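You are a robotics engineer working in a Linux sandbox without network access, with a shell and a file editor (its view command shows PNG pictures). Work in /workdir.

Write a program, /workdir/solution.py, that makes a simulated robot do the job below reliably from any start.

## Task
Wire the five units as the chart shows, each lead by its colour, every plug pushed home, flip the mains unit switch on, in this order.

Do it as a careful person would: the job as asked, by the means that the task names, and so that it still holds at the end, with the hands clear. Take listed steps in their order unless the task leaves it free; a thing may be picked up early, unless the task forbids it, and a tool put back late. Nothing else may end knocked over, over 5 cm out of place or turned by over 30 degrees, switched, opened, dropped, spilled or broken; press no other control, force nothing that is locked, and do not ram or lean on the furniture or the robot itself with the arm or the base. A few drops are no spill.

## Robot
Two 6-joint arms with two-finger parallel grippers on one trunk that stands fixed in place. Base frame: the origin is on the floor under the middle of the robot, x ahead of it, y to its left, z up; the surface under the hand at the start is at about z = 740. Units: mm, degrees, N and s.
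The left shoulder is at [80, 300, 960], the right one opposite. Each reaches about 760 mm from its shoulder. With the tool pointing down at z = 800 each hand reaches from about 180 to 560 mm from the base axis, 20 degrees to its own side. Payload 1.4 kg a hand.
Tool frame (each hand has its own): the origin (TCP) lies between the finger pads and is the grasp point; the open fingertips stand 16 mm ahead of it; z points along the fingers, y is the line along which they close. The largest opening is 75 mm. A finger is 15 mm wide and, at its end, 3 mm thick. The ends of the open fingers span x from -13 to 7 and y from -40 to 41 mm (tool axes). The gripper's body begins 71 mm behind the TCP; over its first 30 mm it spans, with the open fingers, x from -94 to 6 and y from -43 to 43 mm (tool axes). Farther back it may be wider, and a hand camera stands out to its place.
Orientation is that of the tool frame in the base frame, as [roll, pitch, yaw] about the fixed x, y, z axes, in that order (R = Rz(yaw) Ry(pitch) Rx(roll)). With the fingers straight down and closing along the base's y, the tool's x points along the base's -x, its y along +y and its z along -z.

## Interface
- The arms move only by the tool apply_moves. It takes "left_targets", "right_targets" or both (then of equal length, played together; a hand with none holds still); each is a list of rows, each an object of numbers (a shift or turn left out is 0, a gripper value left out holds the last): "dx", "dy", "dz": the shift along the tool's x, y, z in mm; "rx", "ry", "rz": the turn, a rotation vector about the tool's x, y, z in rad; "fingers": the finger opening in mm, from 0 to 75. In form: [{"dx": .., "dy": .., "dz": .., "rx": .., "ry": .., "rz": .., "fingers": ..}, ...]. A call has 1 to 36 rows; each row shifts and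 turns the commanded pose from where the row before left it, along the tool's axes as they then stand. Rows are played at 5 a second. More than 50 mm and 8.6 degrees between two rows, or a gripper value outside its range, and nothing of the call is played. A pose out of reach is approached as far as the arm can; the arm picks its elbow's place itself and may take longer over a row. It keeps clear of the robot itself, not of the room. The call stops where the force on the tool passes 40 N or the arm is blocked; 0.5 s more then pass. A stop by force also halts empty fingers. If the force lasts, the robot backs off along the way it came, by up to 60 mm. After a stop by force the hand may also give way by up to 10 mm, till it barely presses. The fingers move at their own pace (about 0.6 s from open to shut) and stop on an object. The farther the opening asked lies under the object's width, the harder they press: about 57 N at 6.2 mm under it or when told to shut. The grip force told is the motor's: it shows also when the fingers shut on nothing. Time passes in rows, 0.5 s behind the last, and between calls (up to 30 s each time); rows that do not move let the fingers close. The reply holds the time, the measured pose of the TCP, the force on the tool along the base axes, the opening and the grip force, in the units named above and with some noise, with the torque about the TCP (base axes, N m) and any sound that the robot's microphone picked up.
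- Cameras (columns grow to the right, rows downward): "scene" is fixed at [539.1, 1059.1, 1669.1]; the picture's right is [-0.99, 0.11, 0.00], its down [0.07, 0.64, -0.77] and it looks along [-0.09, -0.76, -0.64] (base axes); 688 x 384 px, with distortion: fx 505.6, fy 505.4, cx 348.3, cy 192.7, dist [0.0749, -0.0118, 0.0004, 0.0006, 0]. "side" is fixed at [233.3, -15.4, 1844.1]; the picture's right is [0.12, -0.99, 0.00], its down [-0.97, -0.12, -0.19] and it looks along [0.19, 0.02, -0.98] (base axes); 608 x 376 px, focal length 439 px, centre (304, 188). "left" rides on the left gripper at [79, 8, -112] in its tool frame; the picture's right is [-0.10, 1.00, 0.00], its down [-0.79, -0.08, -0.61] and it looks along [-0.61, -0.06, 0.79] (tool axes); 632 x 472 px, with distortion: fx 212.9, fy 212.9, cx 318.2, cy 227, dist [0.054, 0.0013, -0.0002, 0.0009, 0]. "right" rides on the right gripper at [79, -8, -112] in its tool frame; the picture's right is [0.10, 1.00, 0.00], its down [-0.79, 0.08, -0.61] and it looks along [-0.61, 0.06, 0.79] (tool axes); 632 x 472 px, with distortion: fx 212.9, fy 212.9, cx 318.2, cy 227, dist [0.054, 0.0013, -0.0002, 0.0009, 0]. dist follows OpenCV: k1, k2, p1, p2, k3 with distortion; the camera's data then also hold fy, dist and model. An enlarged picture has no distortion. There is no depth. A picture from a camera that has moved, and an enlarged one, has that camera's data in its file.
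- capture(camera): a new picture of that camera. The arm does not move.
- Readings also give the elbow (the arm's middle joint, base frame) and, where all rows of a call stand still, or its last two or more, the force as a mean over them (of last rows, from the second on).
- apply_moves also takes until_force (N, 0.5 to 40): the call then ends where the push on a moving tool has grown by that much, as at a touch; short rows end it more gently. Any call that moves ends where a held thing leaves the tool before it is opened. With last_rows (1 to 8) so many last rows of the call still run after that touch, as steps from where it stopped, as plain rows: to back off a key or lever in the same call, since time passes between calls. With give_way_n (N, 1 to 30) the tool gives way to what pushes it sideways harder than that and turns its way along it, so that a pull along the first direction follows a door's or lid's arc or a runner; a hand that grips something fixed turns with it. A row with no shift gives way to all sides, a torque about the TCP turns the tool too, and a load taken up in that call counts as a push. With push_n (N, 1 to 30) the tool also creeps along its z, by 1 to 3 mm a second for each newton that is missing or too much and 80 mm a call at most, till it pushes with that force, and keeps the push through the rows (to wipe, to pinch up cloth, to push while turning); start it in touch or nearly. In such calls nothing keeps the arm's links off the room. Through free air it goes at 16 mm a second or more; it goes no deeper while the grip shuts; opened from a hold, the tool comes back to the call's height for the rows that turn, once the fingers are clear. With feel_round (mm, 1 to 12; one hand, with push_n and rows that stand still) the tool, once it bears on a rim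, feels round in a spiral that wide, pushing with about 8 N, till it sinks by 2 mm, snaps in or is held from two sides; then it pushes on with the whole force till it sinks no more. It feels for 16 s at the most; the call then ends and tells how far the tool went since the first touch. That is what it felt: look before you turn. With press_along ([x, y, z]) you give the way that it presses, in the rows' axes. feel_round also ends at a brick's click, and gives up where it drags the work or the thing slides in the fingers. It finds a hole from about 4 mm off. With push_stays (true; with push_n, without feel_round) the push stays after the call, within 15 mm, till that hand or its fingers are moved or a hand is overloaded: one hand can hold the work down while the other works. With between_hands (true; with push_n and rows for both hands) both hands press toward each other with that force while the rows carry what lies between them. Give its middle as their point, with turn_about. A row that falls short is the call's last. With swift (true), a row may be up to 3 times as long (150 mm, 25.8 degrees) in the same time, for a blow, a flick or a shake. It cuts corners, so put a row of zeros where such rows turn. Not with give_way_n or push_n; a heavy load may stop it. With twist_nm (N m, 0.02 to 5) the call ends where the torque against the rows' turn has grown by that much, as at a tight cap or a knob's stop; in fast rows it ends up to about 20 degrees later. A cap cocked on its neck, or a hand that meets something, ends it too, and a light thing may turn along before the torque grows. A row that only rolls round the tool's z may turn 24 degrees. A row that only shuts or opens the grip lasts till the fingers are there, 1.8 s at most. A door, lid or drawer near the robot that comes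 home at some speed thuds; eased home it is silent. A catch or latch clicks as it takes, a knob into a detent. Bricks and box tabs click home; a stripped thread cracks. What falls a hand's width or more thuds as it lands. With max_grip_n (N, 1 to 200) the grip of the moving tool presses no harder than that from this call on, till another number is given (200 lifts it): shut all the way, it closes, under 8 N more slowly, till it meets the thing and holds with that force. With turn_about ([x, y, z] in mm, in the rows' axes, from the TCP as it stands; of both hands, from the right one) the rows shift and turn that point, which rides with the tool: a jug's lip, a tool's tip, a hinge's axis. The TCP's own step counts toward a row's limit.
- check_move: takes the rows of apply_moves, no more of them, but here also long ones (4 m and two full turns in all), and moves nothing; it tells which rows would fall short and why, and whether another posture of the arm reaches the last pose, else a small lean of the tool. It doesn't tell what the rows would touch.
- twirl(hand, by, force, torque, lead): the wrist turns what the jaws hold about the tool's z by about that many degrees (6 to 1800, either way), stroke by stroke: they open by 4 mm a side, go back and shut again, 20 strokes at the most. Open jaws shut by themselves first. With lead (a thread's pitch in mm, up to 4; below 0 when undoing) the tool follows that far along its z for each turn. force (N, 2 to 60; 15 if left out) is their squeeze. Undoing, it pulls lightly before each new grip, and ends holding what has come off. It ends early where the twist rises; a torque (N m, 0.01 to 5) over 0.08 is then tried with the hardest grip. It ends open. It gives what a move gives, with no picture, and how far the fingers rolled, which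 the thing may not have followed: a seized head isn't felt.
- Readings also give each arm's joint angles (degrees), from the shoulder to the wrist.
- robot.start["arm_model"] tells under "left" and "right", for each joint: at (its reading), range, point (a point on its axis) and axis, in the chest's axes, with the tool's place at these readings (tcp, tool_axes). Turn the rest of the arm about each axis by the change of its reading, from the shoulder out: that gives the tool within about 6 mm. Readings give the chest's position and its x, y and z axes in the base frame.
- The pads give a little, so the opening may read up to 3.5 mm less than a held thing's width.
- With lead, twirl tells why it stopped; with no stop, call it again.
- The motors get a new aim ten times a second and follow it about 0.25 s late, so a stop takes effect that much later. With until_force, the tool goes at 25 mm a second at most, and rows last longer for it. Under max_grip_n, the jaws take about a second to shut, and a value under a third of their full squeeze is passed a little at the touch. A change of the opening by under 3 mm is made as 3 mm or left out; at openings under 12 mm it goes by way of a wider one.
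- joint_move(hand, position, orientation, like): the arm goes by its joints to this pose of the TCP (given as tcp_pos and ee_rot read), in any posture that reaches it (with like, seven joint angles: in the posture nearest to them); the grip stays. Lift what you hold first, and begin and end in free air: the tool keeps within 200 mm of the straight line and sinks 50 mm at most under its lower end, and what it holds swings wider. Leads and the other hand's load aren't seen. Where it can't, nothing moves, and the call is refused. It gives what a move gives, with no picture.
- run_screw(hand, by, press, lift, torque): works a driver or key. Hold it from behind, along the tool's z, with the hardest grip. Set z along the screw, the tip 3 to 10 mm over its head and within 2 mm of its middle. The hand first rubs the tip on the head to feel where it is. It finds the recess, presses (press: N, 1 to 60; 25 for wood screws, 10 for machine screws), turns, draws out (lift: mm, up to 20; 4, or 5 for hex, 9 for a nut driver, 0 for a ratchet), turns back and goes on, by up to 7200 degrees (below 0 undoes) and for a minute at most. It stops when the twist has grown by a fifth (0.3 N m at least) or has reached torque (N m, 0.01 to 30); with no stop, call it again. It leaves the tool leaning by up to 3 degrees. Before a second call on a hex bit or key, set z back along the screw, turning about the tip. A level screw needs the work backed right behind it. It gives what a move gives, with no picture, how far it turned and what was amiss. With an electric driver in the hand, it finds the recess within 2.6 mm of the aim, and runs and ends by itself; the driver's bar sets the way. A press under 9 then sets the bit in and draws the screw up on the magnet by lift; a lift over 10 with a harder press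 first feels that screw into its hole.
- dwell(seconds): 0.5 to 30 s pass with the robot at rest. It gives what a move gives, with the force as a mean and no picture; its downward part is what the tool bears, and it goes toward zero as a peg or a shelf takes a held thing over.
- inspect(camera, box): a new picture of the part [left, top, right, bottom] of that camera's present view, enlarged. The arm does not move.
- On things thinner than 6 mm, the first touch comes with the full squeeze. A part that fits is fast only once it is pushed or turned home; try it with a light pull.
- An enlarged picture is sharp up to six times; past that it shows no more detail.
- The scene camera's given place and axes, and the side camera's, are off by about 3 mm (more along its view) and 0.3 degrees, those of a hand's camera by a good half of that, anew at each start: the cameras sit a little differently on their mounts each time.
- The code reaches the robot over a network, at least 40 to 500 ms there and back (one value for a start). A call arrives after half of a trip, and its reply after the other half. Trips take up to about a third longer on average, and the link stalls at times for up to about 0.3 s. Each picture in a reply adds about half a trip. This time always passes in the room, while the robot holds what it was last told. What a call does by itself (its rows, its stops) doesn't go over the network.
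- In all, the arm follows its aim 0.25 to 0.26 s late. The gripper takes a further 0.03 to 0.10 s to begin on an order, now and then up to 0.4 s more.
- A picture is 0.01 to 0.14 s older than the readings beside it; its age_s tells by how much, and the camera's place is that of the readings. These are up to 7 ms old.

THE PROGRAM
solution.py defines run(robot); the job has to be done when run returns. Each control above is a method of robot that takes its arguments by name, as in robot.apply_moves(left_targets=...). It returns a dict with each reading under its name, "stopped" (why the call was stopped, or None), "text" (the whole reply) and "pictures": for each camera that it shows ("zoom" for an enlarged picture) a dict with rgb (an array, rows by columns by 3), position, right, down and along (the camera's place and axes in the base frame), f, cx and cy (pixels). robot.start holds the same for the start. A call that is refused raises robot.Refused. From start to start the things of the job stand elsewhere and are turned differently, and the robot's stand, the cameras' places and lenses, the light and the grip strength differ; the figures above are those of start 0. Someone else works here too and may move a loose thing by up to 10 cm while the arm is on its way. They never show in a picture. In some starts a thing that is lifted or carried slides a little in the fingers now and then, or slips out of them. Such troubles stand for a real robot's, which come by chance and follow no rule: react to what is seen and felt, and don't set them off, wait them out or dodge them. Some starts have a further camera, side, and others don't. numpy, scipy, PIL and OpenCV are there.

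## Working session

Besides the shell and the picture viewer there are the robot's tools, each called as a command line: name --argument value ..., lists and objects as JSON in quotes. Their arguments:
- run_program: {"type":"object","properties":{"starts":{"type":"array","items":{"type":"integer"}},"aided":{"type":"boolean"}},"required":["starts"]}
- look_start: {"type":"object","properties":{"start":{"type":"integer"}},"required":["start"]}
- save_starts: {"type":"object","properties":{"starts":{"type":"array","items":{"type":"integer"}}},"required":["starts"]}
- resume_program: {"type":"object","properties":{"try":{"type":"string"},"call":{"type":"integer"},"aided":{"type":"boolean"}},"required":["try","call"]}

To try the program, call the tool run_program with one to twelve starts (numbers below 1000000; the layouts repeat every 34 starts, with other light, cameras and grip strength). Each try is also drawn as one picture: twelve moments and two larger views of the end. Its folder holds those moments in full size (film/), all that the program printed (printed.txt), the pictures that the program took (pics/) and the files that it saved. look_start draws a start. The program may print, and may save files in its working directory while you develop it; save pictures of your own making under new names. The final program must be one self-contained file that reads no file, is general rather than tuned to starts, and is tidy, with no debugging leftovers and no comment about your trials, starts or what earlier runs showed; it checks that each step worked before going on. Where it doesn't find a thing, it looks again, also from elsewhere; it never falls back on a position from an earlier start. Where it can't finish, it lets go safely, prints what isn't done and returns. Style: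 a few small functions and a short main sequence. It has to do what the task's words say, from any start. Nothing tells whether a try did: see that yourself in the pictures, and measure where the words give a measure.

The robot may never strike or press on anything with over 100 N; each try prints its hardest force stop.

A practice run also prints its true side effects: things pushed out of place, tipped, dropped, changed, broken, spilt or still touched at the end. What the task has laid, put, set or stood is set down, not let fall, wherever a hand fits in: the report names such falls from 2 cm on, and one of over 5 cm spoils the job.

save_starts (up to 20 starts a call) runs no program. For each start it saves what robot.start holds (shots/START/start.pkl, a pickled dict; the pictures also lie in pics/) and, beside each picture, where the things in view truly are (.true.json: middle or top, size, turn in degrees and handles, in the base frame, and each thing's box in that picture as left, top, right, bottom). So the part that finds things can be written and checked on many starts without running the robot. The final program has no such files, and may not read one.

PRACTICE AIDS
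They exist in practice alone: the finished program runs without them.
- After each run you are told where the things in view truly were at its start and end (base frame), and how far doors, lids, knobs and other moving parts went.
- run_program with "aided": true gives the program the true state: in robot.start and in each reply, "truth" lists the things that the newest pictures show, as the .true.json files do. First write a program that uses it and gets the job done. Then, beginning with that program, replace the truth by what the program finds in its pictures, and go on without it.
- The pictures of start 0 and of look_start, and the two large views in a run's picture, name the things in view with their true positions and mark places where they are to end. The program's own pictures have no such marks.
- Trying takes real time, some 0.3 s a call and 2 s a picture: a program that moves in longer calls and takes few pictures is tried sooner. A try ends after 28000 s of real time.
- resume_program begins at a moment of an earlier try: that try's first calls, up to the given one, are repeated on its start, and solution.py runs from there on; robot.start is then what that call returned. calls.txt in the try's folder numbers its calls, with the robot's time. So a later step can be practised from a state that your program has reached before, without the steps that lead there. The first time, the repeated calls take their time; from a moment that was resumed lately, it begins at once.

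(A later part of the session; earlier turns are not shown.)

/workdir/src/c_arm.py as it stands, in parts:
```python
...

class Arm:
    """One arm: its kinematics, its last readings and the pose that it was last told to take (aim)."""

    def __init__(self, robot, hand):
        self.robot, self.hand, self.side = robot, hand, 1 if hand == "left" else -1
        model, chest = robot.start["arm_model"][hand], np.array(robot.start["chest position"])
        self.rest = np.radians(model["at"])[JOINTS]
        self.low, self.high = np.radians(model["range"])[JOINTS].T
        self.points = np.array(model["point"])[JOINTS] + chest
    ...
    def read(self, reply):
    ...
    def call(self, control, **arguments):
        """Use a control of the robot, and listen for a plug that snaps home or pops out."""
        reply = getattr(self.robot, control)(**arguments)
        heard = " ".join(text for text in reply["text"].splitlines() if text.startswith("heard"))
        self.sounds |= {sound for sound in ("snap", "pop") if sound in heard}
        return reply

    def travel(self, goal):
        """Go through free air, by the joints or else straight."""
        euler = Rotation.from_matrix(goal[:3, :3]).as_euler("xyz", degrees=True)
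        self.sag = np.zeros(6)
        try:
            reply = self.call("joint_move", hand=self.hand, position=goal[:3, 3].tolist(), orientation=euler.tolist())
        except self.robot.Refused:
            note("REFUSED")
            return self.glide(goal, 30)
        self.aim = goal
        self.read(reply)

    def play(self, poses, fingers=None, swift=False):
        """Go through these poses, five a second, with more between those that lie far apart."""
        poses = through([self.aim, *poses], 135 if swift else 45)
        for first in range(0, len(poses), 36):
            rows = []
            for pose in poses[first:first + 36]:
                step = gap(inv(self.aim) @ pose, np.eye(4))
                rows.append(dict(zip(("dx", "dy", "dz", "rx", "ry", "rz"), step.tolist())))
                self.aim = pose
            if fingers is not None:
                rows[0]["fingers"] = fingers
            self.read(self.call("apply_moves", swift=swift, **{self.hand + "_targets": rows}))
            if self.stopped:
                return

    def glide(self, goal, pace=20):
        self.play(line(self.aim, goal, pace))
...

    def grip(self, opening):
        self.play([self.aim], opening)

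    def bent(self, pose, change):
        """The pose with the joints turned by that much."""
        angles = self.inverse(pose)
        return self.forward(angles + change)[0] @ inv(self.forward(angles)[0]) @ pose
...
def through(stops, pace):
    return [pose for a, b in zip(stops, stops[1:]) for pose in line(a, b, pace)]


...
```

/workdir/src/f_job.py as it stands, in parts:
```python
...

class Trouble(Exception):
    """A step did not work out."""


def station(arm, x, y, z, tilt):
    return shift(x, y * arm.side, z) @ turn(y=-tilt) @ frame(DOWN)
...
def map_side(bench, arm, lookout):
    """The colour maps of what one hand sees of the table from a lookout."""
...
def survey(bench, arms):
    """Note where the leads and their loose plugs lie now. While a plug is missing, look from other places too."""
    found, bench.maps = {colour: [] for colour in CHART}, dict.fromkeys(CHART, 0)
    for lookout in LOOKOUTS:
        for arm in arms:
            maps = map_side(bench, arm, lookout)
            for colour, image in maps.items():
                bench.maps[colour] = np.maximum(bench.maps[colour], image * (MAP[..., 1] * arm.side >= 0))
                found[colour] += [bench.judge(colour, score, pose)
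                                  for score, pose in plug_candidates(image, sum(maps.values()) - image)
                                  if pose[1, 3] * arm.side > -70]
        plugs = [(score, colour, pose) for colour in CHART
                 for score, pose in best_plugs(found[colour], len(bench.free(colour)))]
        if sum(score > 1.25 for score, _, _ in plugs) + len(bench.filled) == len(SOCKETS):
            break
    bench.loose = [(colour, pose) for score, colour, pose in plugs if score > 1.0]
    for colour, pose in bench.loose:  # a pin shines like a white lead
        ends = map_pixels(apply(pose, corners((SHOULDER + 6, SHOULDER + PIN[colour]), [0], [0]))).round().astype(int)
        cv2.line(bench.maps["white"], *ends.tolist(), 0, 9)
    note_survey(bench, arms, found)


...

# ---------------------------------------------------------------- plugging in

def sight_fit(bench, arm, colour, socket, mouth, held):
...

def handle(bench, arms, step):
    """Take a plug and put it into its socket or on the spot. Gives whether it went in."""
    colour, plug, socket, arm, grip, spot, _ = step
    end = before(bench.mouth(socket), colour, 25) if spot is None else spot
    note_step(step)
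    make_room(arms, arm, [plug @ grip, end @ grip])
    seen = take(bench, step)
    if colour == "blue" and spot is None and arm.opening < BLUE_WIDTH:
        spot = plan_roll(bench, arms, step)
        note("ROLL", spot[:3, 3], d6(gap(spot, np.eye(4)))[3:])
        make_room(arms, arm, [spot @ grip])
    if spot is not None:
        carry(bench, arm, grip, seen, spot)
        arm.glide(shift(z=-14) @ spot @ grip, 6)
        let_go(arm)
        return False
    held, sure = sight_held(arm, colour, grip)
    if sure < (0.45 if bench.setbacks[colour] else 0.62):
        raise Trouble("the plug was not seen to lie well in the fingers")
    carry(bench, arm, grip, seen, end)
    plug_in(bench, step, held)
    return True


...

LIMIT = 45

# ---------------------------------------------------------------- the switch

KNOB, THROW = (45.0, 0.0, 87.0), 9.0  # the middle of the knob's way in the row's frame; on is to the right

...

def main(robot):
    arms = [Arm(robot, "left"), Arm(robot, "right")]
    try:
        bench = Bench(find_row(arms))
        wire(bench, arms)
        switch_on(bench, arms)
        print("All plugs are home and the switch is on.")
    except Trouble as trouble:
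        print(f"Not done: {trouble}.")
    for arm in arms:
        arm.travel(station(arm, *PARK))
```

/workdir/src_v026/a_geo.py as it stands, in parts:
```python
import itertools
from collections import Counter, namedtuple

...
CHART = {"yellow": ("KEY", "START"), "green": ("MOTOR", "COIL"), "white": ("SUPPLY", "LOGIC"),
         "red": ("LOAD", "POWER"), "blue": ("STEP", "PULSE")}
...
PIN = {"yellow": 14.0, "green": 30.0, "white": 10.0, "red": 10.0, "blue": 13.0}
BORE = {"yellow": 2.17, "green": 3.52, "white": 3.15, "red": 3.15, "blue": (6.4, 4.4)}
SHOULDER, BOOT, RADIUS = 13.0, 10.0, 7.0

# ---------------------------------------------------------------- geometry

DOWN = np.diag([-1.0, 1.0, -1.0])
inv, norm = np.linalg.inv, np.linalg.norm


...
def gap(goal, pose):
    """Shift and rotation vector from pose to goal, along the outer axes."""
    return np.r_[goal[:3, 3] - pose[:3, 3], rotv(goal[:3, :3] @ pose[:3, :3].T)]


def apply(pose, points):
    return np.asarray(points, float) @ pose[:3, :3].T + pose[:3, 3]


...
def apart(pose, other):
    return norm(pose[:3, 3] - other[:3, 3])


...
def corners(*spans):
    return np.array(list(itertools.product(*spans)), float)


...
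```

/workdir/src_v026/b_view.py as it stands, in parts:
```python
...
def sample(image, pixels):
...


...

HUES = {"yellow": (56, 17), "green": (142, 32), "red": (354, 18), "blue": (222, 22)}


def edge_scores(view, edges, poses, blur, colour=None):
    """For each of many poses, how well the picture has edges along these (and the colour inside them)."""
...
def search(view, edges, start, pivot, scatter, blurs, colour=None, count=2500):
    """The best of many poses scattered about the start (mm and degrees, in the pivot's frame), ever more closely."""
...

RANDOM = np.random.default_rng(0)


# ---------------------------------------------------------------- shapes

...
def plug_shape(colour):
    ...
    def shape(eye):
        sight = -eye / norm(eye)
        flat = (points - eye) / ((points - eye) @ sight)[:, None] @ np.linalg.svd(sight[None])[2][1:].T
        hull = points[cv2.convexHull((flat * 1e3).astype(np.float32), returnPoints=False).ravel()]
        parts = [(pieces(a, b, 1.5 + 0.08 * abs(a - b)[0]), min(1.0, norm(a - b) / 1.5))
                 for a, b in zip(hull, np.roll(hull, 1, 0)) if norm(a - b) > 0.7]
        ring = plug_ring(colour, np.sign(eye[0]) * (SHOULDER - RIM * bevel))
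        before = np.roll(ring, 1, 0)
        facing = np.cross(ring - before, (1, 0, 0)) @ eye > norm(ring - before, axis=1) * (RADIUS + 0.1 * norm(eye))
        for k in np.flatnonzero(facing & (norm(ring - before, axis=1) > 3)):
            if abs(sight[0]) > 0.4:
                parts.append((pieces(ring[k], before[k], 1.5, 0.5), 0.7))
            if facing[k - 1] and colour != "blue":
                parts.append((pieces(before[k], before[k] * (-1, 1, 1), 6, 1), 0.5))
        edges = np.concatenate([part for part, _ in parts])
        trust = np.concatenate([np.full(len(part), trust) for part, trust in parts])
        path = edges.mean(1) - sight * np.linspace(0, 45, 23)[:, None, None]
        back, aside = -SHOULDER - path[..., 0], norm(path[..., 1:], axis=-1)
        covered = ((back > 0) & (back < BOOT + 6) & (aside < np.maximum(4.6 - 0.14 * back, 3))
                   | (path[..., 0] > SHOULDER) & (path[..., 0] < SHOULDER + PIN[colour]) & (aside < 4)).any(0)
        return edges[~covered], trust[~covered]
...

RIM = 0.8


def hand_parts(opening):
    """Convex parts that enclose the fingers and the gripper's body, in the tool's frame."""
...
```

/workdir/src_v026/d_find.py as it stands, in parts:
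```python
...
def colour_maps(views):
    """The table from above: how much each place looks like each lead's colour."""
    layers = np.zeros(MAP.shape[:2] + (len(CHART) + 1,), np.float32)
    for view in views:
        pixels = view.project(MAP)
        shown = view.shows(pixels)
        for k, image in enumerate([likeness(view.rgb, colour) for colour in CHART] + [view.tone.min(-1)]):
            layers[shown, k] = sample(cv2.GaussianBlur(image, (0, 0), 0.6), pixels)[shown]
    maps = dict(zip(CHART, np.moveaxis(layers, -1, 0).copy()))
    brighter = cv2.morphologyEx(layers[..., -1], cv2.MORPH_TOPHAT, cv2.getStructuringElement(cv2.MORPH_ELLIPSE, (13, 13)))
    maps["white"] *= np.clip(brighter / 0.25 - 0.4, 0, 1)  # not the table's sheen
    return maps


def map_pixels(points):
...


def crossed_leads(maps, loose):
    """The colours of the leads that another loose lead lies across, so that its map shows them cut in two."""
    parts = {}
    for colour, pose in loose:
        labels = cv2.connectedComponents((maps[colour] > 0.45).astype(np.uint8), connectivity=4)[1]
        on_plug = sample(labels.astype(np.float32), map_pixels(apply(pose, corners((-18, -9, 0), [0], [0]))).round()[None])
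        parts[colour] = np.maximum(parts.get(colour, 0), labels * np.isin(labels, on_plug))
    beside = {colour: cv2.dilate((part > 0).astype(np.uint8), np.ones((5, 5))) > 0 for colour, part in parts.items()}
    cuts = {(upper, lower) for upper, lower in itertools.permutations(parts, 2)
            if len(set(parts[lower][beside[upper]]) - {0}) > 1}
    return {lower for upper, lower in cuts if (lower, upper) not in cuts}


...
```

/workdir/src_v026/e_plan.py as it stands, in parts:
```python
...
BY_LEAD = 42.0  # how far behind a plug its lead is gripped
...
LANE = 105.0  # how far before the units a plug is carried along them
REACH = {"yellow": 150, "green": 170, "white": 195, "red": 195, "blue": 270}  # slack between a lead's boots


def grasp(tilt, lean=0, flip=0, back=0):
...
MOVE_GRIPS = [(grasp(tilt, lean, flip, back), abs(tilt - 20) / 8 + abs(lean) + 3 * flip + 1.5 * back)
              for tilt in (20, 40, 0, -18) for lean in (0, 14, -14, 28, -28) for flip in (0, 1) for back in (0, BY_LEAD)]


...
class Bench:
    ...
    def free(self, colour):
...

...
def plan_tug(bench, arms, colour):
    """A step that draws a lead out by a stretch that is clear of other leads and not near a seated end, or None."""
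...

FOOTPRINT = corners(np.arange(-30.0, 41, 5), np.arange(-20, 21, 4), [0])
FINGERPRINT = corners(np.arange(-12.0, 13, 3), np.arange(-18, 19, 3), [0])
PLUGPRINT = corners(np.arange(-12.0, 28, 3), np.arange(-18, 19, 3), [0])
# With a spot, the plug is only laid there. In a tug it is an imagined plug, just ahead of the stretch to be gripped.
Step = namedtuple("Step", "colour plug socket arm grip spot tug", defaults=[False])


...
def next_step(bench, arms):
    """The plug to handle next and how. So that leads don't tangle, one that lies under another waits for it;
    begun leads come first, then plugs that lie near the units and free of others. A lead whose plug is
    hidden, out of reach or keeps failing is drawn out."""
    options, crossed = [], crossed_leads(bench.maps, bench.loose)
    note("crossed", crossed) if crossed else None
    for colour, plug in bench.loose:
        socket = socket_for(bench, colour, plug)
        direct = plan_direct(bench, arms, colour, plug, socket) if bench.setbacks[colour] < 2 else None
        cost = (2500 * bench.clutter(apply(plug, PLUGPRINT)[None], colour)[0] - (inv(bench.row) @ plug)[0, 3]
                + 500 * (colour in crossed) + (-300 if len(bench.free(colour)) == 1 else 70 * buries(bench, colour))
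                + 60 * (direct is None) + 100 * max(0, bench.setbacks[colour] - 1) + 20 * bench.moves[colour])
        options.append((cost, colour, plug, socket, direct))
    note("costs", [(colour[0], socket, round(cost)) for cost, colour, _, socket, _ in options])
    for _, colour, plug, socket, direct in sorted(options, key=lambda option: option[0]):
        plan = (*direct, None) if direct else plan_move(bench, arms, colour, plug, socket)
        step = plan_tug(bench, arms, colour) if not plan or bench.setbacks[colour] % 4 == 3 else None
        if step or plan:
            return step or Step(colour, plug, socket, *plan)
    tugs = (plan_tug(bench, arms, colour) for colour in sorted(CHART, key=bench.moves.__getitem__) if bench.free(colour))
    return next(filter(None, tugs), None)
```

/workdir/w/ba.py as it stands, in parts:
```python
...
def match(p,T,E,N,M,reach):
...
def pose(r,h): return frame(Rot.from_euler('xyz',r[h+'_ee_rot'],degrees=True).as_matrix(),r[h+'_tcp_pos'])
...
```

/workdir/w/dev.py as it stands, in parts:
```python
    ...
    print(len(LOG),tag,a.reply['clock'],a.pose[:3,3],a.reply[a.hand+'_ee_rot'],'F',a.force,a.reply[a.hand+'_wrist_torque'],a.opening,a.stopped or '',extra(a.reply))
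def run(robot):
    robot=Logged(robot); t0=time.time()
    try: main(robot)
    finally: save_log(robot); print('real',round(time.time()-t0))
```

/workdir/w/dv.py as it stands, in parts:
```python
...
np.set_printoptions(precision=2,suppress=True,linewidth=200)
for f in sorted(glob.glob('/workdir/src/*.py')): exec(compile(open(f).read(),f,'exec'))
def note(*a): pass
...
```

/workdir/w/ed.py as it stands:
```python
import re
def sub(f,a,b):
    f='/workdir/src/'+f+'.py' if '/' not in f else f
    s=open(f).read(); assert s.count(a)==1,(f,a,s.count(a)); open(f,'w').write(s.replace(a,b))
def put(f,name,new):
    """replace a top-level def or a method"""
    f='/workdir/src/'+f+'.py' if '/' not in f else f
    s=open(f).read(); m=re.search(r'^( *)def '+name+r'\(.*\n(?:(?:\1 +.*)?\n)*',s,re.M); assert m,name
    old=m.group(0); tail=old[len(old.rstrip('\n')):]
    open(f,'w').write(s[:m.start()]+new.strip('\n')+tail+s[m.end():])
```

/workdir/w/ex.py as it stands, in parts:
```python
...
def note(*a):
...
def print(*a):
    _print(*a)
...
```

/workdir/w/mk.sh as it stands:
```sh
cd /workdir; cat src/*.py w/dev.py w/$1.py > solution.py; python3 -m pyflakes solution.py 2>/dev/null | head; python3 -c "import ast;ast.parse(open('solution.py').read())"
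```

View /workdir/w/m.png

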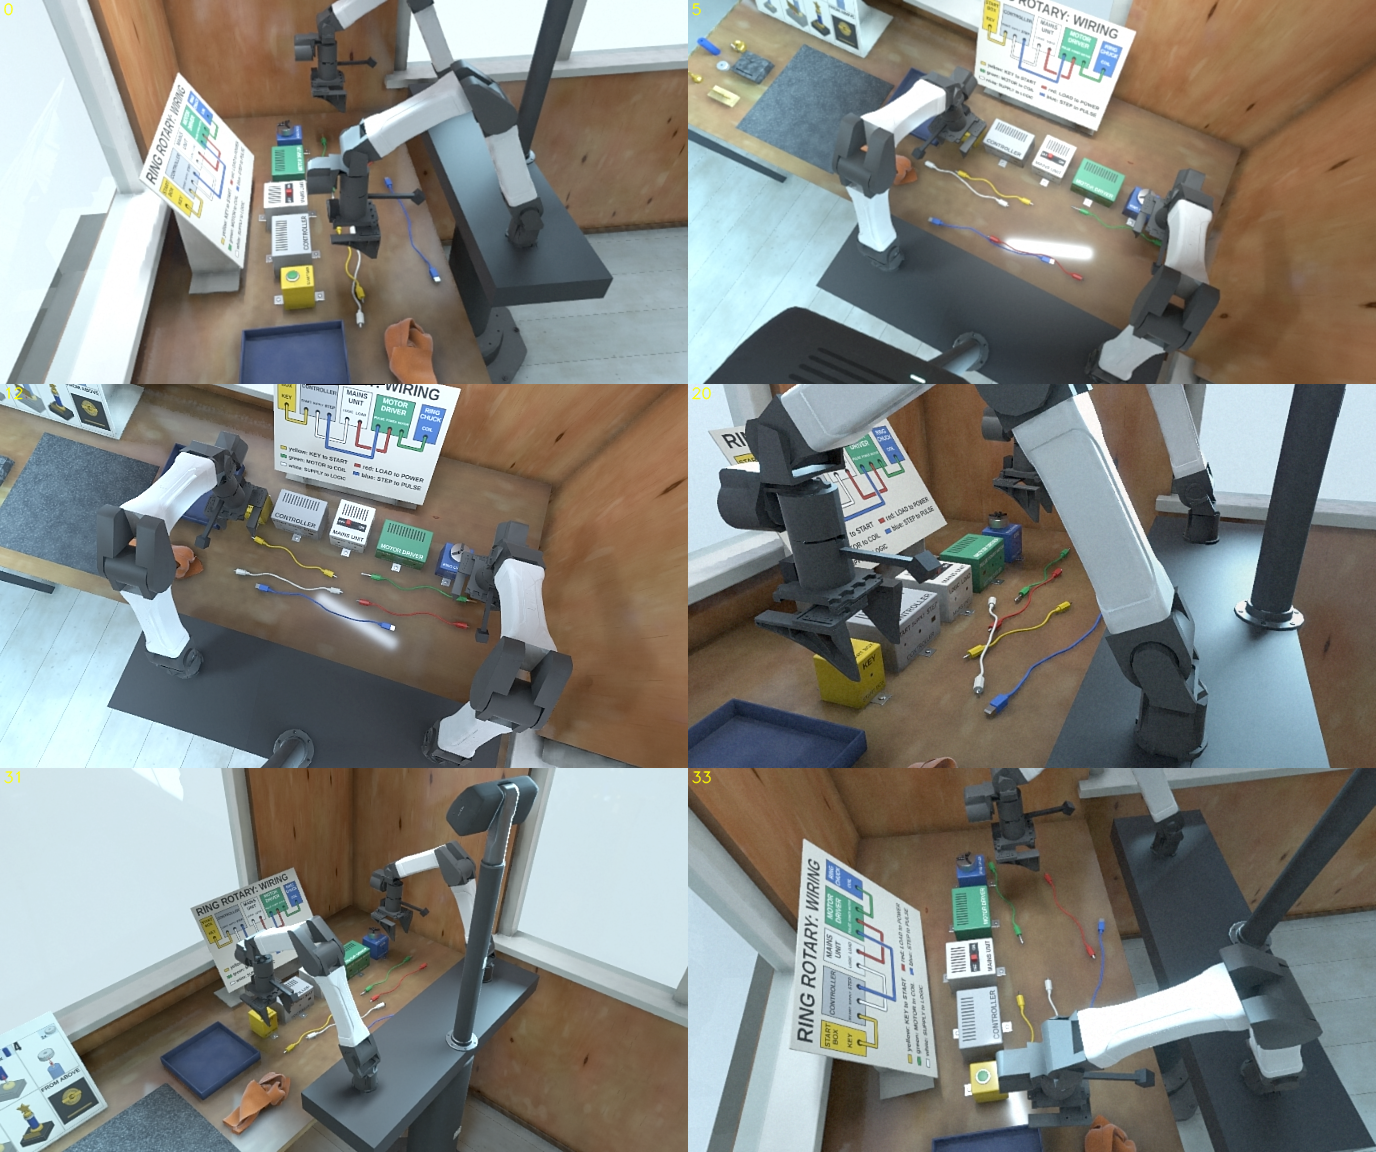

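```bash
cd /workdir && python3 - <<'E'
import sys; sys.path.insert(0,'w')
from ed import *
# header and constants
sub('a_geo','import itertools\n','''"""Wire the five units as the chart shows, push every plug home, then switch the mains unit on.

The hand cameras find the row of units and the loose plugs. Each plug is gripped, lined up with its socket by sight,
felt in and pushed till it snaps. The arms are soft and their readings are off, so close work goes by what one
picture shows of plug and socket together. Lengths are in mm, forces in N, and poses are 4 x 4 matrices.
"""
import itertools
''')
sub('a_geo','SHOULDER, BOOT, RADIUS = 13.0, 10.0, 7.0\n','''SHOULDER, BOOT, RADIUS = 13.0, 10.0, 7.0
HUES = {"yellow": (56, 17), "green": (142, 32), "red": (354, 18), "blue": (222, 22)}  # middle and width, degrees
''')
sub('a_geo','inv, norm = np.linalg.inv, np.linalg.norm\n','RANDOM = np.random.default_rng(0)\ninv, norm = np.linalg.inv, np.linalg.norm\n')
sub('a_geo','''BORE = {''','''BORE = {''')
sub('b_view','HUES = {"yellow": (56, 17), "green": (142, 32), "red": (354, 18), "blue": (222, 22)}\n\n\n','')
sub('b_view','RANDOM = np.random.default_rng(0)\n\n\n','')
sub('b_view','RIM = 0.8\n\n\n','')
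sub('b_view','SHOULDER - RIM * bevel','SHOULDER - 0.8 * bevel')
foot='''FOOTPRINT = corners(np.arange(-30.0, 41, 5), np.arange(-20, 21, 4), [0])
FINGERPRINT = corners(np.arange(-12.0, 13, 3), np.arange(-18, 19, 3), [0])
PLUGPRINT = corners(np.arange(-12.0, 28, 3), np.arange(-18, 19, 3), [0])
'''
step='''# With a spot, the plug is only laid there. In a tug it is an imagined plug, just ahead of the stretch to be gripped.
Step = namedtuple("Step", "colour plug socket arm grip spot tug", defaults=[False])
'''
sub('e_plan',foot+step+'\n\n','')
sub('e_plan',"# slack between a lead's boots\n","# slack between a lead's boots\n# Places that should be free of other leads: where a plug is laid, round the fingertips, and round a plug to be taken.\n"+foot+step)
sub('f_job','\n\nLIMIT = 45\n\n','\n\n')
sub('f_job','# ---------------------------------------------------------------- plugging in\n','# ---------------------------------------------------------------- plugging in\n')
sub('f_job','def handle(bench, arms, step):','''# ---------------------------------------------------------------- wiring

LIMIT = 45  # tries in all, for ten plugs


def handle(bench, arms, step):''')
# Trouble belongs with the arms, whose controls may refuse
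sub('f_job','''class Trouble(Exception):
    """A step did not work out."""


''','')
sub('c_arm','class Arm:','''class Trouble(Exception):
    """A step did not work out."""


class Arm:''')
sub('c_arm','''        reply = getattr(self.robot, control)(**arguments)
''','''        try:
            reply = getattr(self.robot, control)(**arguments)
        except self.robot.Refused as refusal:
            raise Trouble(f"{control} was refused ({refusal})") from refusal
''')
sub('c_arm','''        except self.robot.Refused:
            note("REFUSED")''','''        except Trouble:
            note("REFUSED")''')
# a refused call moves nothing, so the aim only changes once it was played
put('c_arm','play','''
    def play(self, poses, fingers=None, swift=False):
        """Go through these poses, five a second, with more between those that lie far apart."""
        poses = through([self.aim, *poses], 135 if swift else 45)
        for first in range(0, len(poses), 36):
            part = [self.aim, *poses[first:first + 36]]
            rows = [dict(zip(("dx", "dy", "dz", "rx", "ry", "rz"), gap(inv(a) @ b, np.eye(4)).tolist()))
                    for a, b in zip(part, part[1:])]
            if fingers is not None:
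                rows[0]["fingers"] = fingers
            reply = self.call("apply_moves", swift=swift, **{self.hand + "_targets": rows})
            self.aim = part[-1]
            self.read(reply)
            if self.stopped:
                return
''')
sub('f_job','''        for arm in arms:
            maps = map_side(bench, arm, lookout)''','''        for arm in sorted(arms, key=lambda arm: arm.pose[1, 3] * arm.side):  # first the one that may be in the way
            maps = map_side(bench, arm, lookout)''')
sub('f_job','def main(robot):','# ---------------------------------------------------------------- the job\n\ndef main(robot):')
E
cat > w/fin.py <<'E'
import glob,re,ast
s=''.join(open(f).read() for f in sorted(glob.glob('/workdir/src/*.py')))
s=''.join(l for l in s.splitlines(True) if not re.match(r'\s+(note\w*|tag)\(',l)).replace('def main(robot):','def run(robot):')
s=re.sub(r'\n{4,}','\n\n\n',s)
assert not re.search(r'\b(note\w*|tag|d6|truth)\(',s); ast.parse(s)
open('/workdir/w/final.py','w').write(s)
print(len(s.splitlines()),'lines; longest',max(map(len,s.splitlines())))
E
python3 w/fin.py; python3 -m pyflakes w/final.py; awk 'length>120{print FILENAME": "FNR": "length}' w/final.py; grep -n -B3 -A2 "^# ------" w/final.py | grep -v "^--" | awk -F'[-:]' '{print}' | cut -c1-70 | head -90
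```

```text
1424 lines; longest 123
w/final.py: 638: 122
w/final.py: 652: 123
w/final.py: 732: 121
w/final.py: 936: 121
11-import numpy as np
12-from scipy.spatial.transform import Rotation
13-
14:# ---------------------------------------------------------------- 
15-
16-TABLE = 740.0
32-SHOULDER, BOOT, RADIUS = 13.0, 10.0, 7.0
33-HUES = {"yellow": (56, 17), "green": (142, 32), "red": (354, 18), "
34-
35:# ---------------------------------------------------------------- 
36-
37-DOWN = np.diag([-1.0, 1.0, -1.0])
107-    return np.stack([points[:-1], points[1:]], 1)
108-
109-
110:# ----------------------------------------------------------------
111-
112-class View:
257-    return poses[order[0]]
258-
259-
260:# ----------------------------------------------------------------
261-
262-def unit_edges(name):
361-    return parts
362-
363-
364:# ----------------------------------------------------------------
365-
366-JOINTS = [0, 1, 3, 4, 5, 6]
532-    return frame(rotm(way[3:]) @ pose[:3, :3], pose[:3, 3] + way[:
533-
534-
535:# ----------------------------------------------------------------
536-
537-def flat_poses(places):
704-    return found
705-
706-
707:# ----------------------------------------------------------------
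708-
709-OPENING = 28.0
937-    return next(filter(None, tugs), None)
938-
939-
940:# ----------------------------------------------------------------
941-
942-# Places of a hand: x, y (to its own side), z, and how far it lean
1005-        cv2.line(bench.maps["white"], *ends.tolist(), 0, 9)
1006-
1007-
1008:# ---------------------------------------------------------------
1009-
1010-BLUE_WIDTH = 13.6  # a blue plug that the fingers find narrower l
1134-        arm.glide(shift(z=TABLE - 12 - tips[2]) @ arm.aim, 6)
1135-
1136-
1137:# ---------------------------------------------------------------
1138-
1139-def sight_fit(bench, arm, colour, socket, mouth, held):
1284-    bench.unsure.remove(socket)
1285-
1286-
1287:# ---------------------------------------------------------------
1288-
1289-LIMIT = 45  # tries in all, for ten plugs
1356-        raise Trouble(f"no plug is home in {', '.join(missing)}, 
1357-
1358-
1359:# ---------------------------------------------------------------
1360-
1361-KNOB, THROW = (45.0, 0.0, 87.0), 9.0  # the middle of the knob's 
1409-    raise Trouble("the switch was not seen to be on")
1410-
1411-
1412:# ---------------------------------------------------------------
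1413-
1414-def run(robot):
python3.13: No module named pyflakes
```

```bash
cd /workdir && python3 - <<'E'
import sys; sys.path.insert(0,'w')
from ed import *
sub('d_find','''    brighter = cv2.morphologyEx(layers[..., -1], cv2.MORPH_TOPHAT, cv2.getStructuringElement(cv2.MORPH_ELLIPSE, (13, 13)))
''','''    disc = cv2.getStructuringElement(cv2.MORPH_ELLIPSE, (13, 13))
    brighter = cv2.morphologyEx(layers[..., -1], cv2.MORPH_TOPHAT, disc)
''')
sub('d_find','''        on_plug = sample(labels.astype(np.float32), map_pixels(apply(pose, corners((-18, -9, 0), [0], [0]))).round()[None])
''','''        cells = map_pixels(apply(pose, corners((-18, -9, 0), [0], [0]))).round()
        on_plug = sample(labels.astype(np.float32), cells[None])
''')
sub('e_plan','''              for tilt in (20, 40, 0, -18) for lean in (0, 14, -14, 28, -28) for flip in (0, 1) for back in (0, BY_LEAD)]''',
'''              for tilt in (20, 40, 0, -18) for lean in (0, 14, -14, 28, -28)
              for flip in (0, 1) for back in (0, BY_LEAD)]''')
sub('e_plan','''    tugs = (plan_tug(bench, arms, colour) for colour in sorted(CHART, key=bench.moves.__getitem__) if bench.free(colour))
    return next(filter(None, tugs), None)''','''    unfinished = sorted(filter(bench.free, CHART), key=lambda colour: bench.moves[colour] + bench.setbacks[colour])
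    return next(filter(None, (plan_tug(bench, arms, colour) for colour in unfinished)), None)''')
put('c_arm','grip','''
    def grip(self, opening):
        self.play([self.aim], opening)
        if self.stopped:  # a stop halts the fingers too
            self.play([self.aim], opening)
''')
E
python3 w/fin.py; sh w/mk.sh ej; rm -rf src_v028; cp -r src src_v028; python3 - <<'E'
import ast,builtins,sys
t=ast.parse(open('/workdir/w/final.py').read())
names={n.id for n in ast.walk(t) if isinstance(n,ast.Name) and isinstance(n.ctx,ast.Load)}|{n.attr for n in ast.walk(t) if isinstance(n,ast.Attribute) and isinstance(n.ctx,ast.Load)}
defs={n.name for n in ast.walk(t) if isinstance(n,(ast.FunctionDef,ast.ClassDef))}|{n.id for n in ast.walk(t) if isinstance(n,ast.Name) and isinstance(n.ctx,ast.Store)}|{n.attr for n in ast.walk(t) if isinstance(n,ast.Attribute) and isinstance(n.ctx,ast.Store)}
print('unused',defs-names)
exec(compile(t,'f','exec'),{})
E
```

```text
1429 lines; longest 120
unused {'__init__', '_', 'run'}
```

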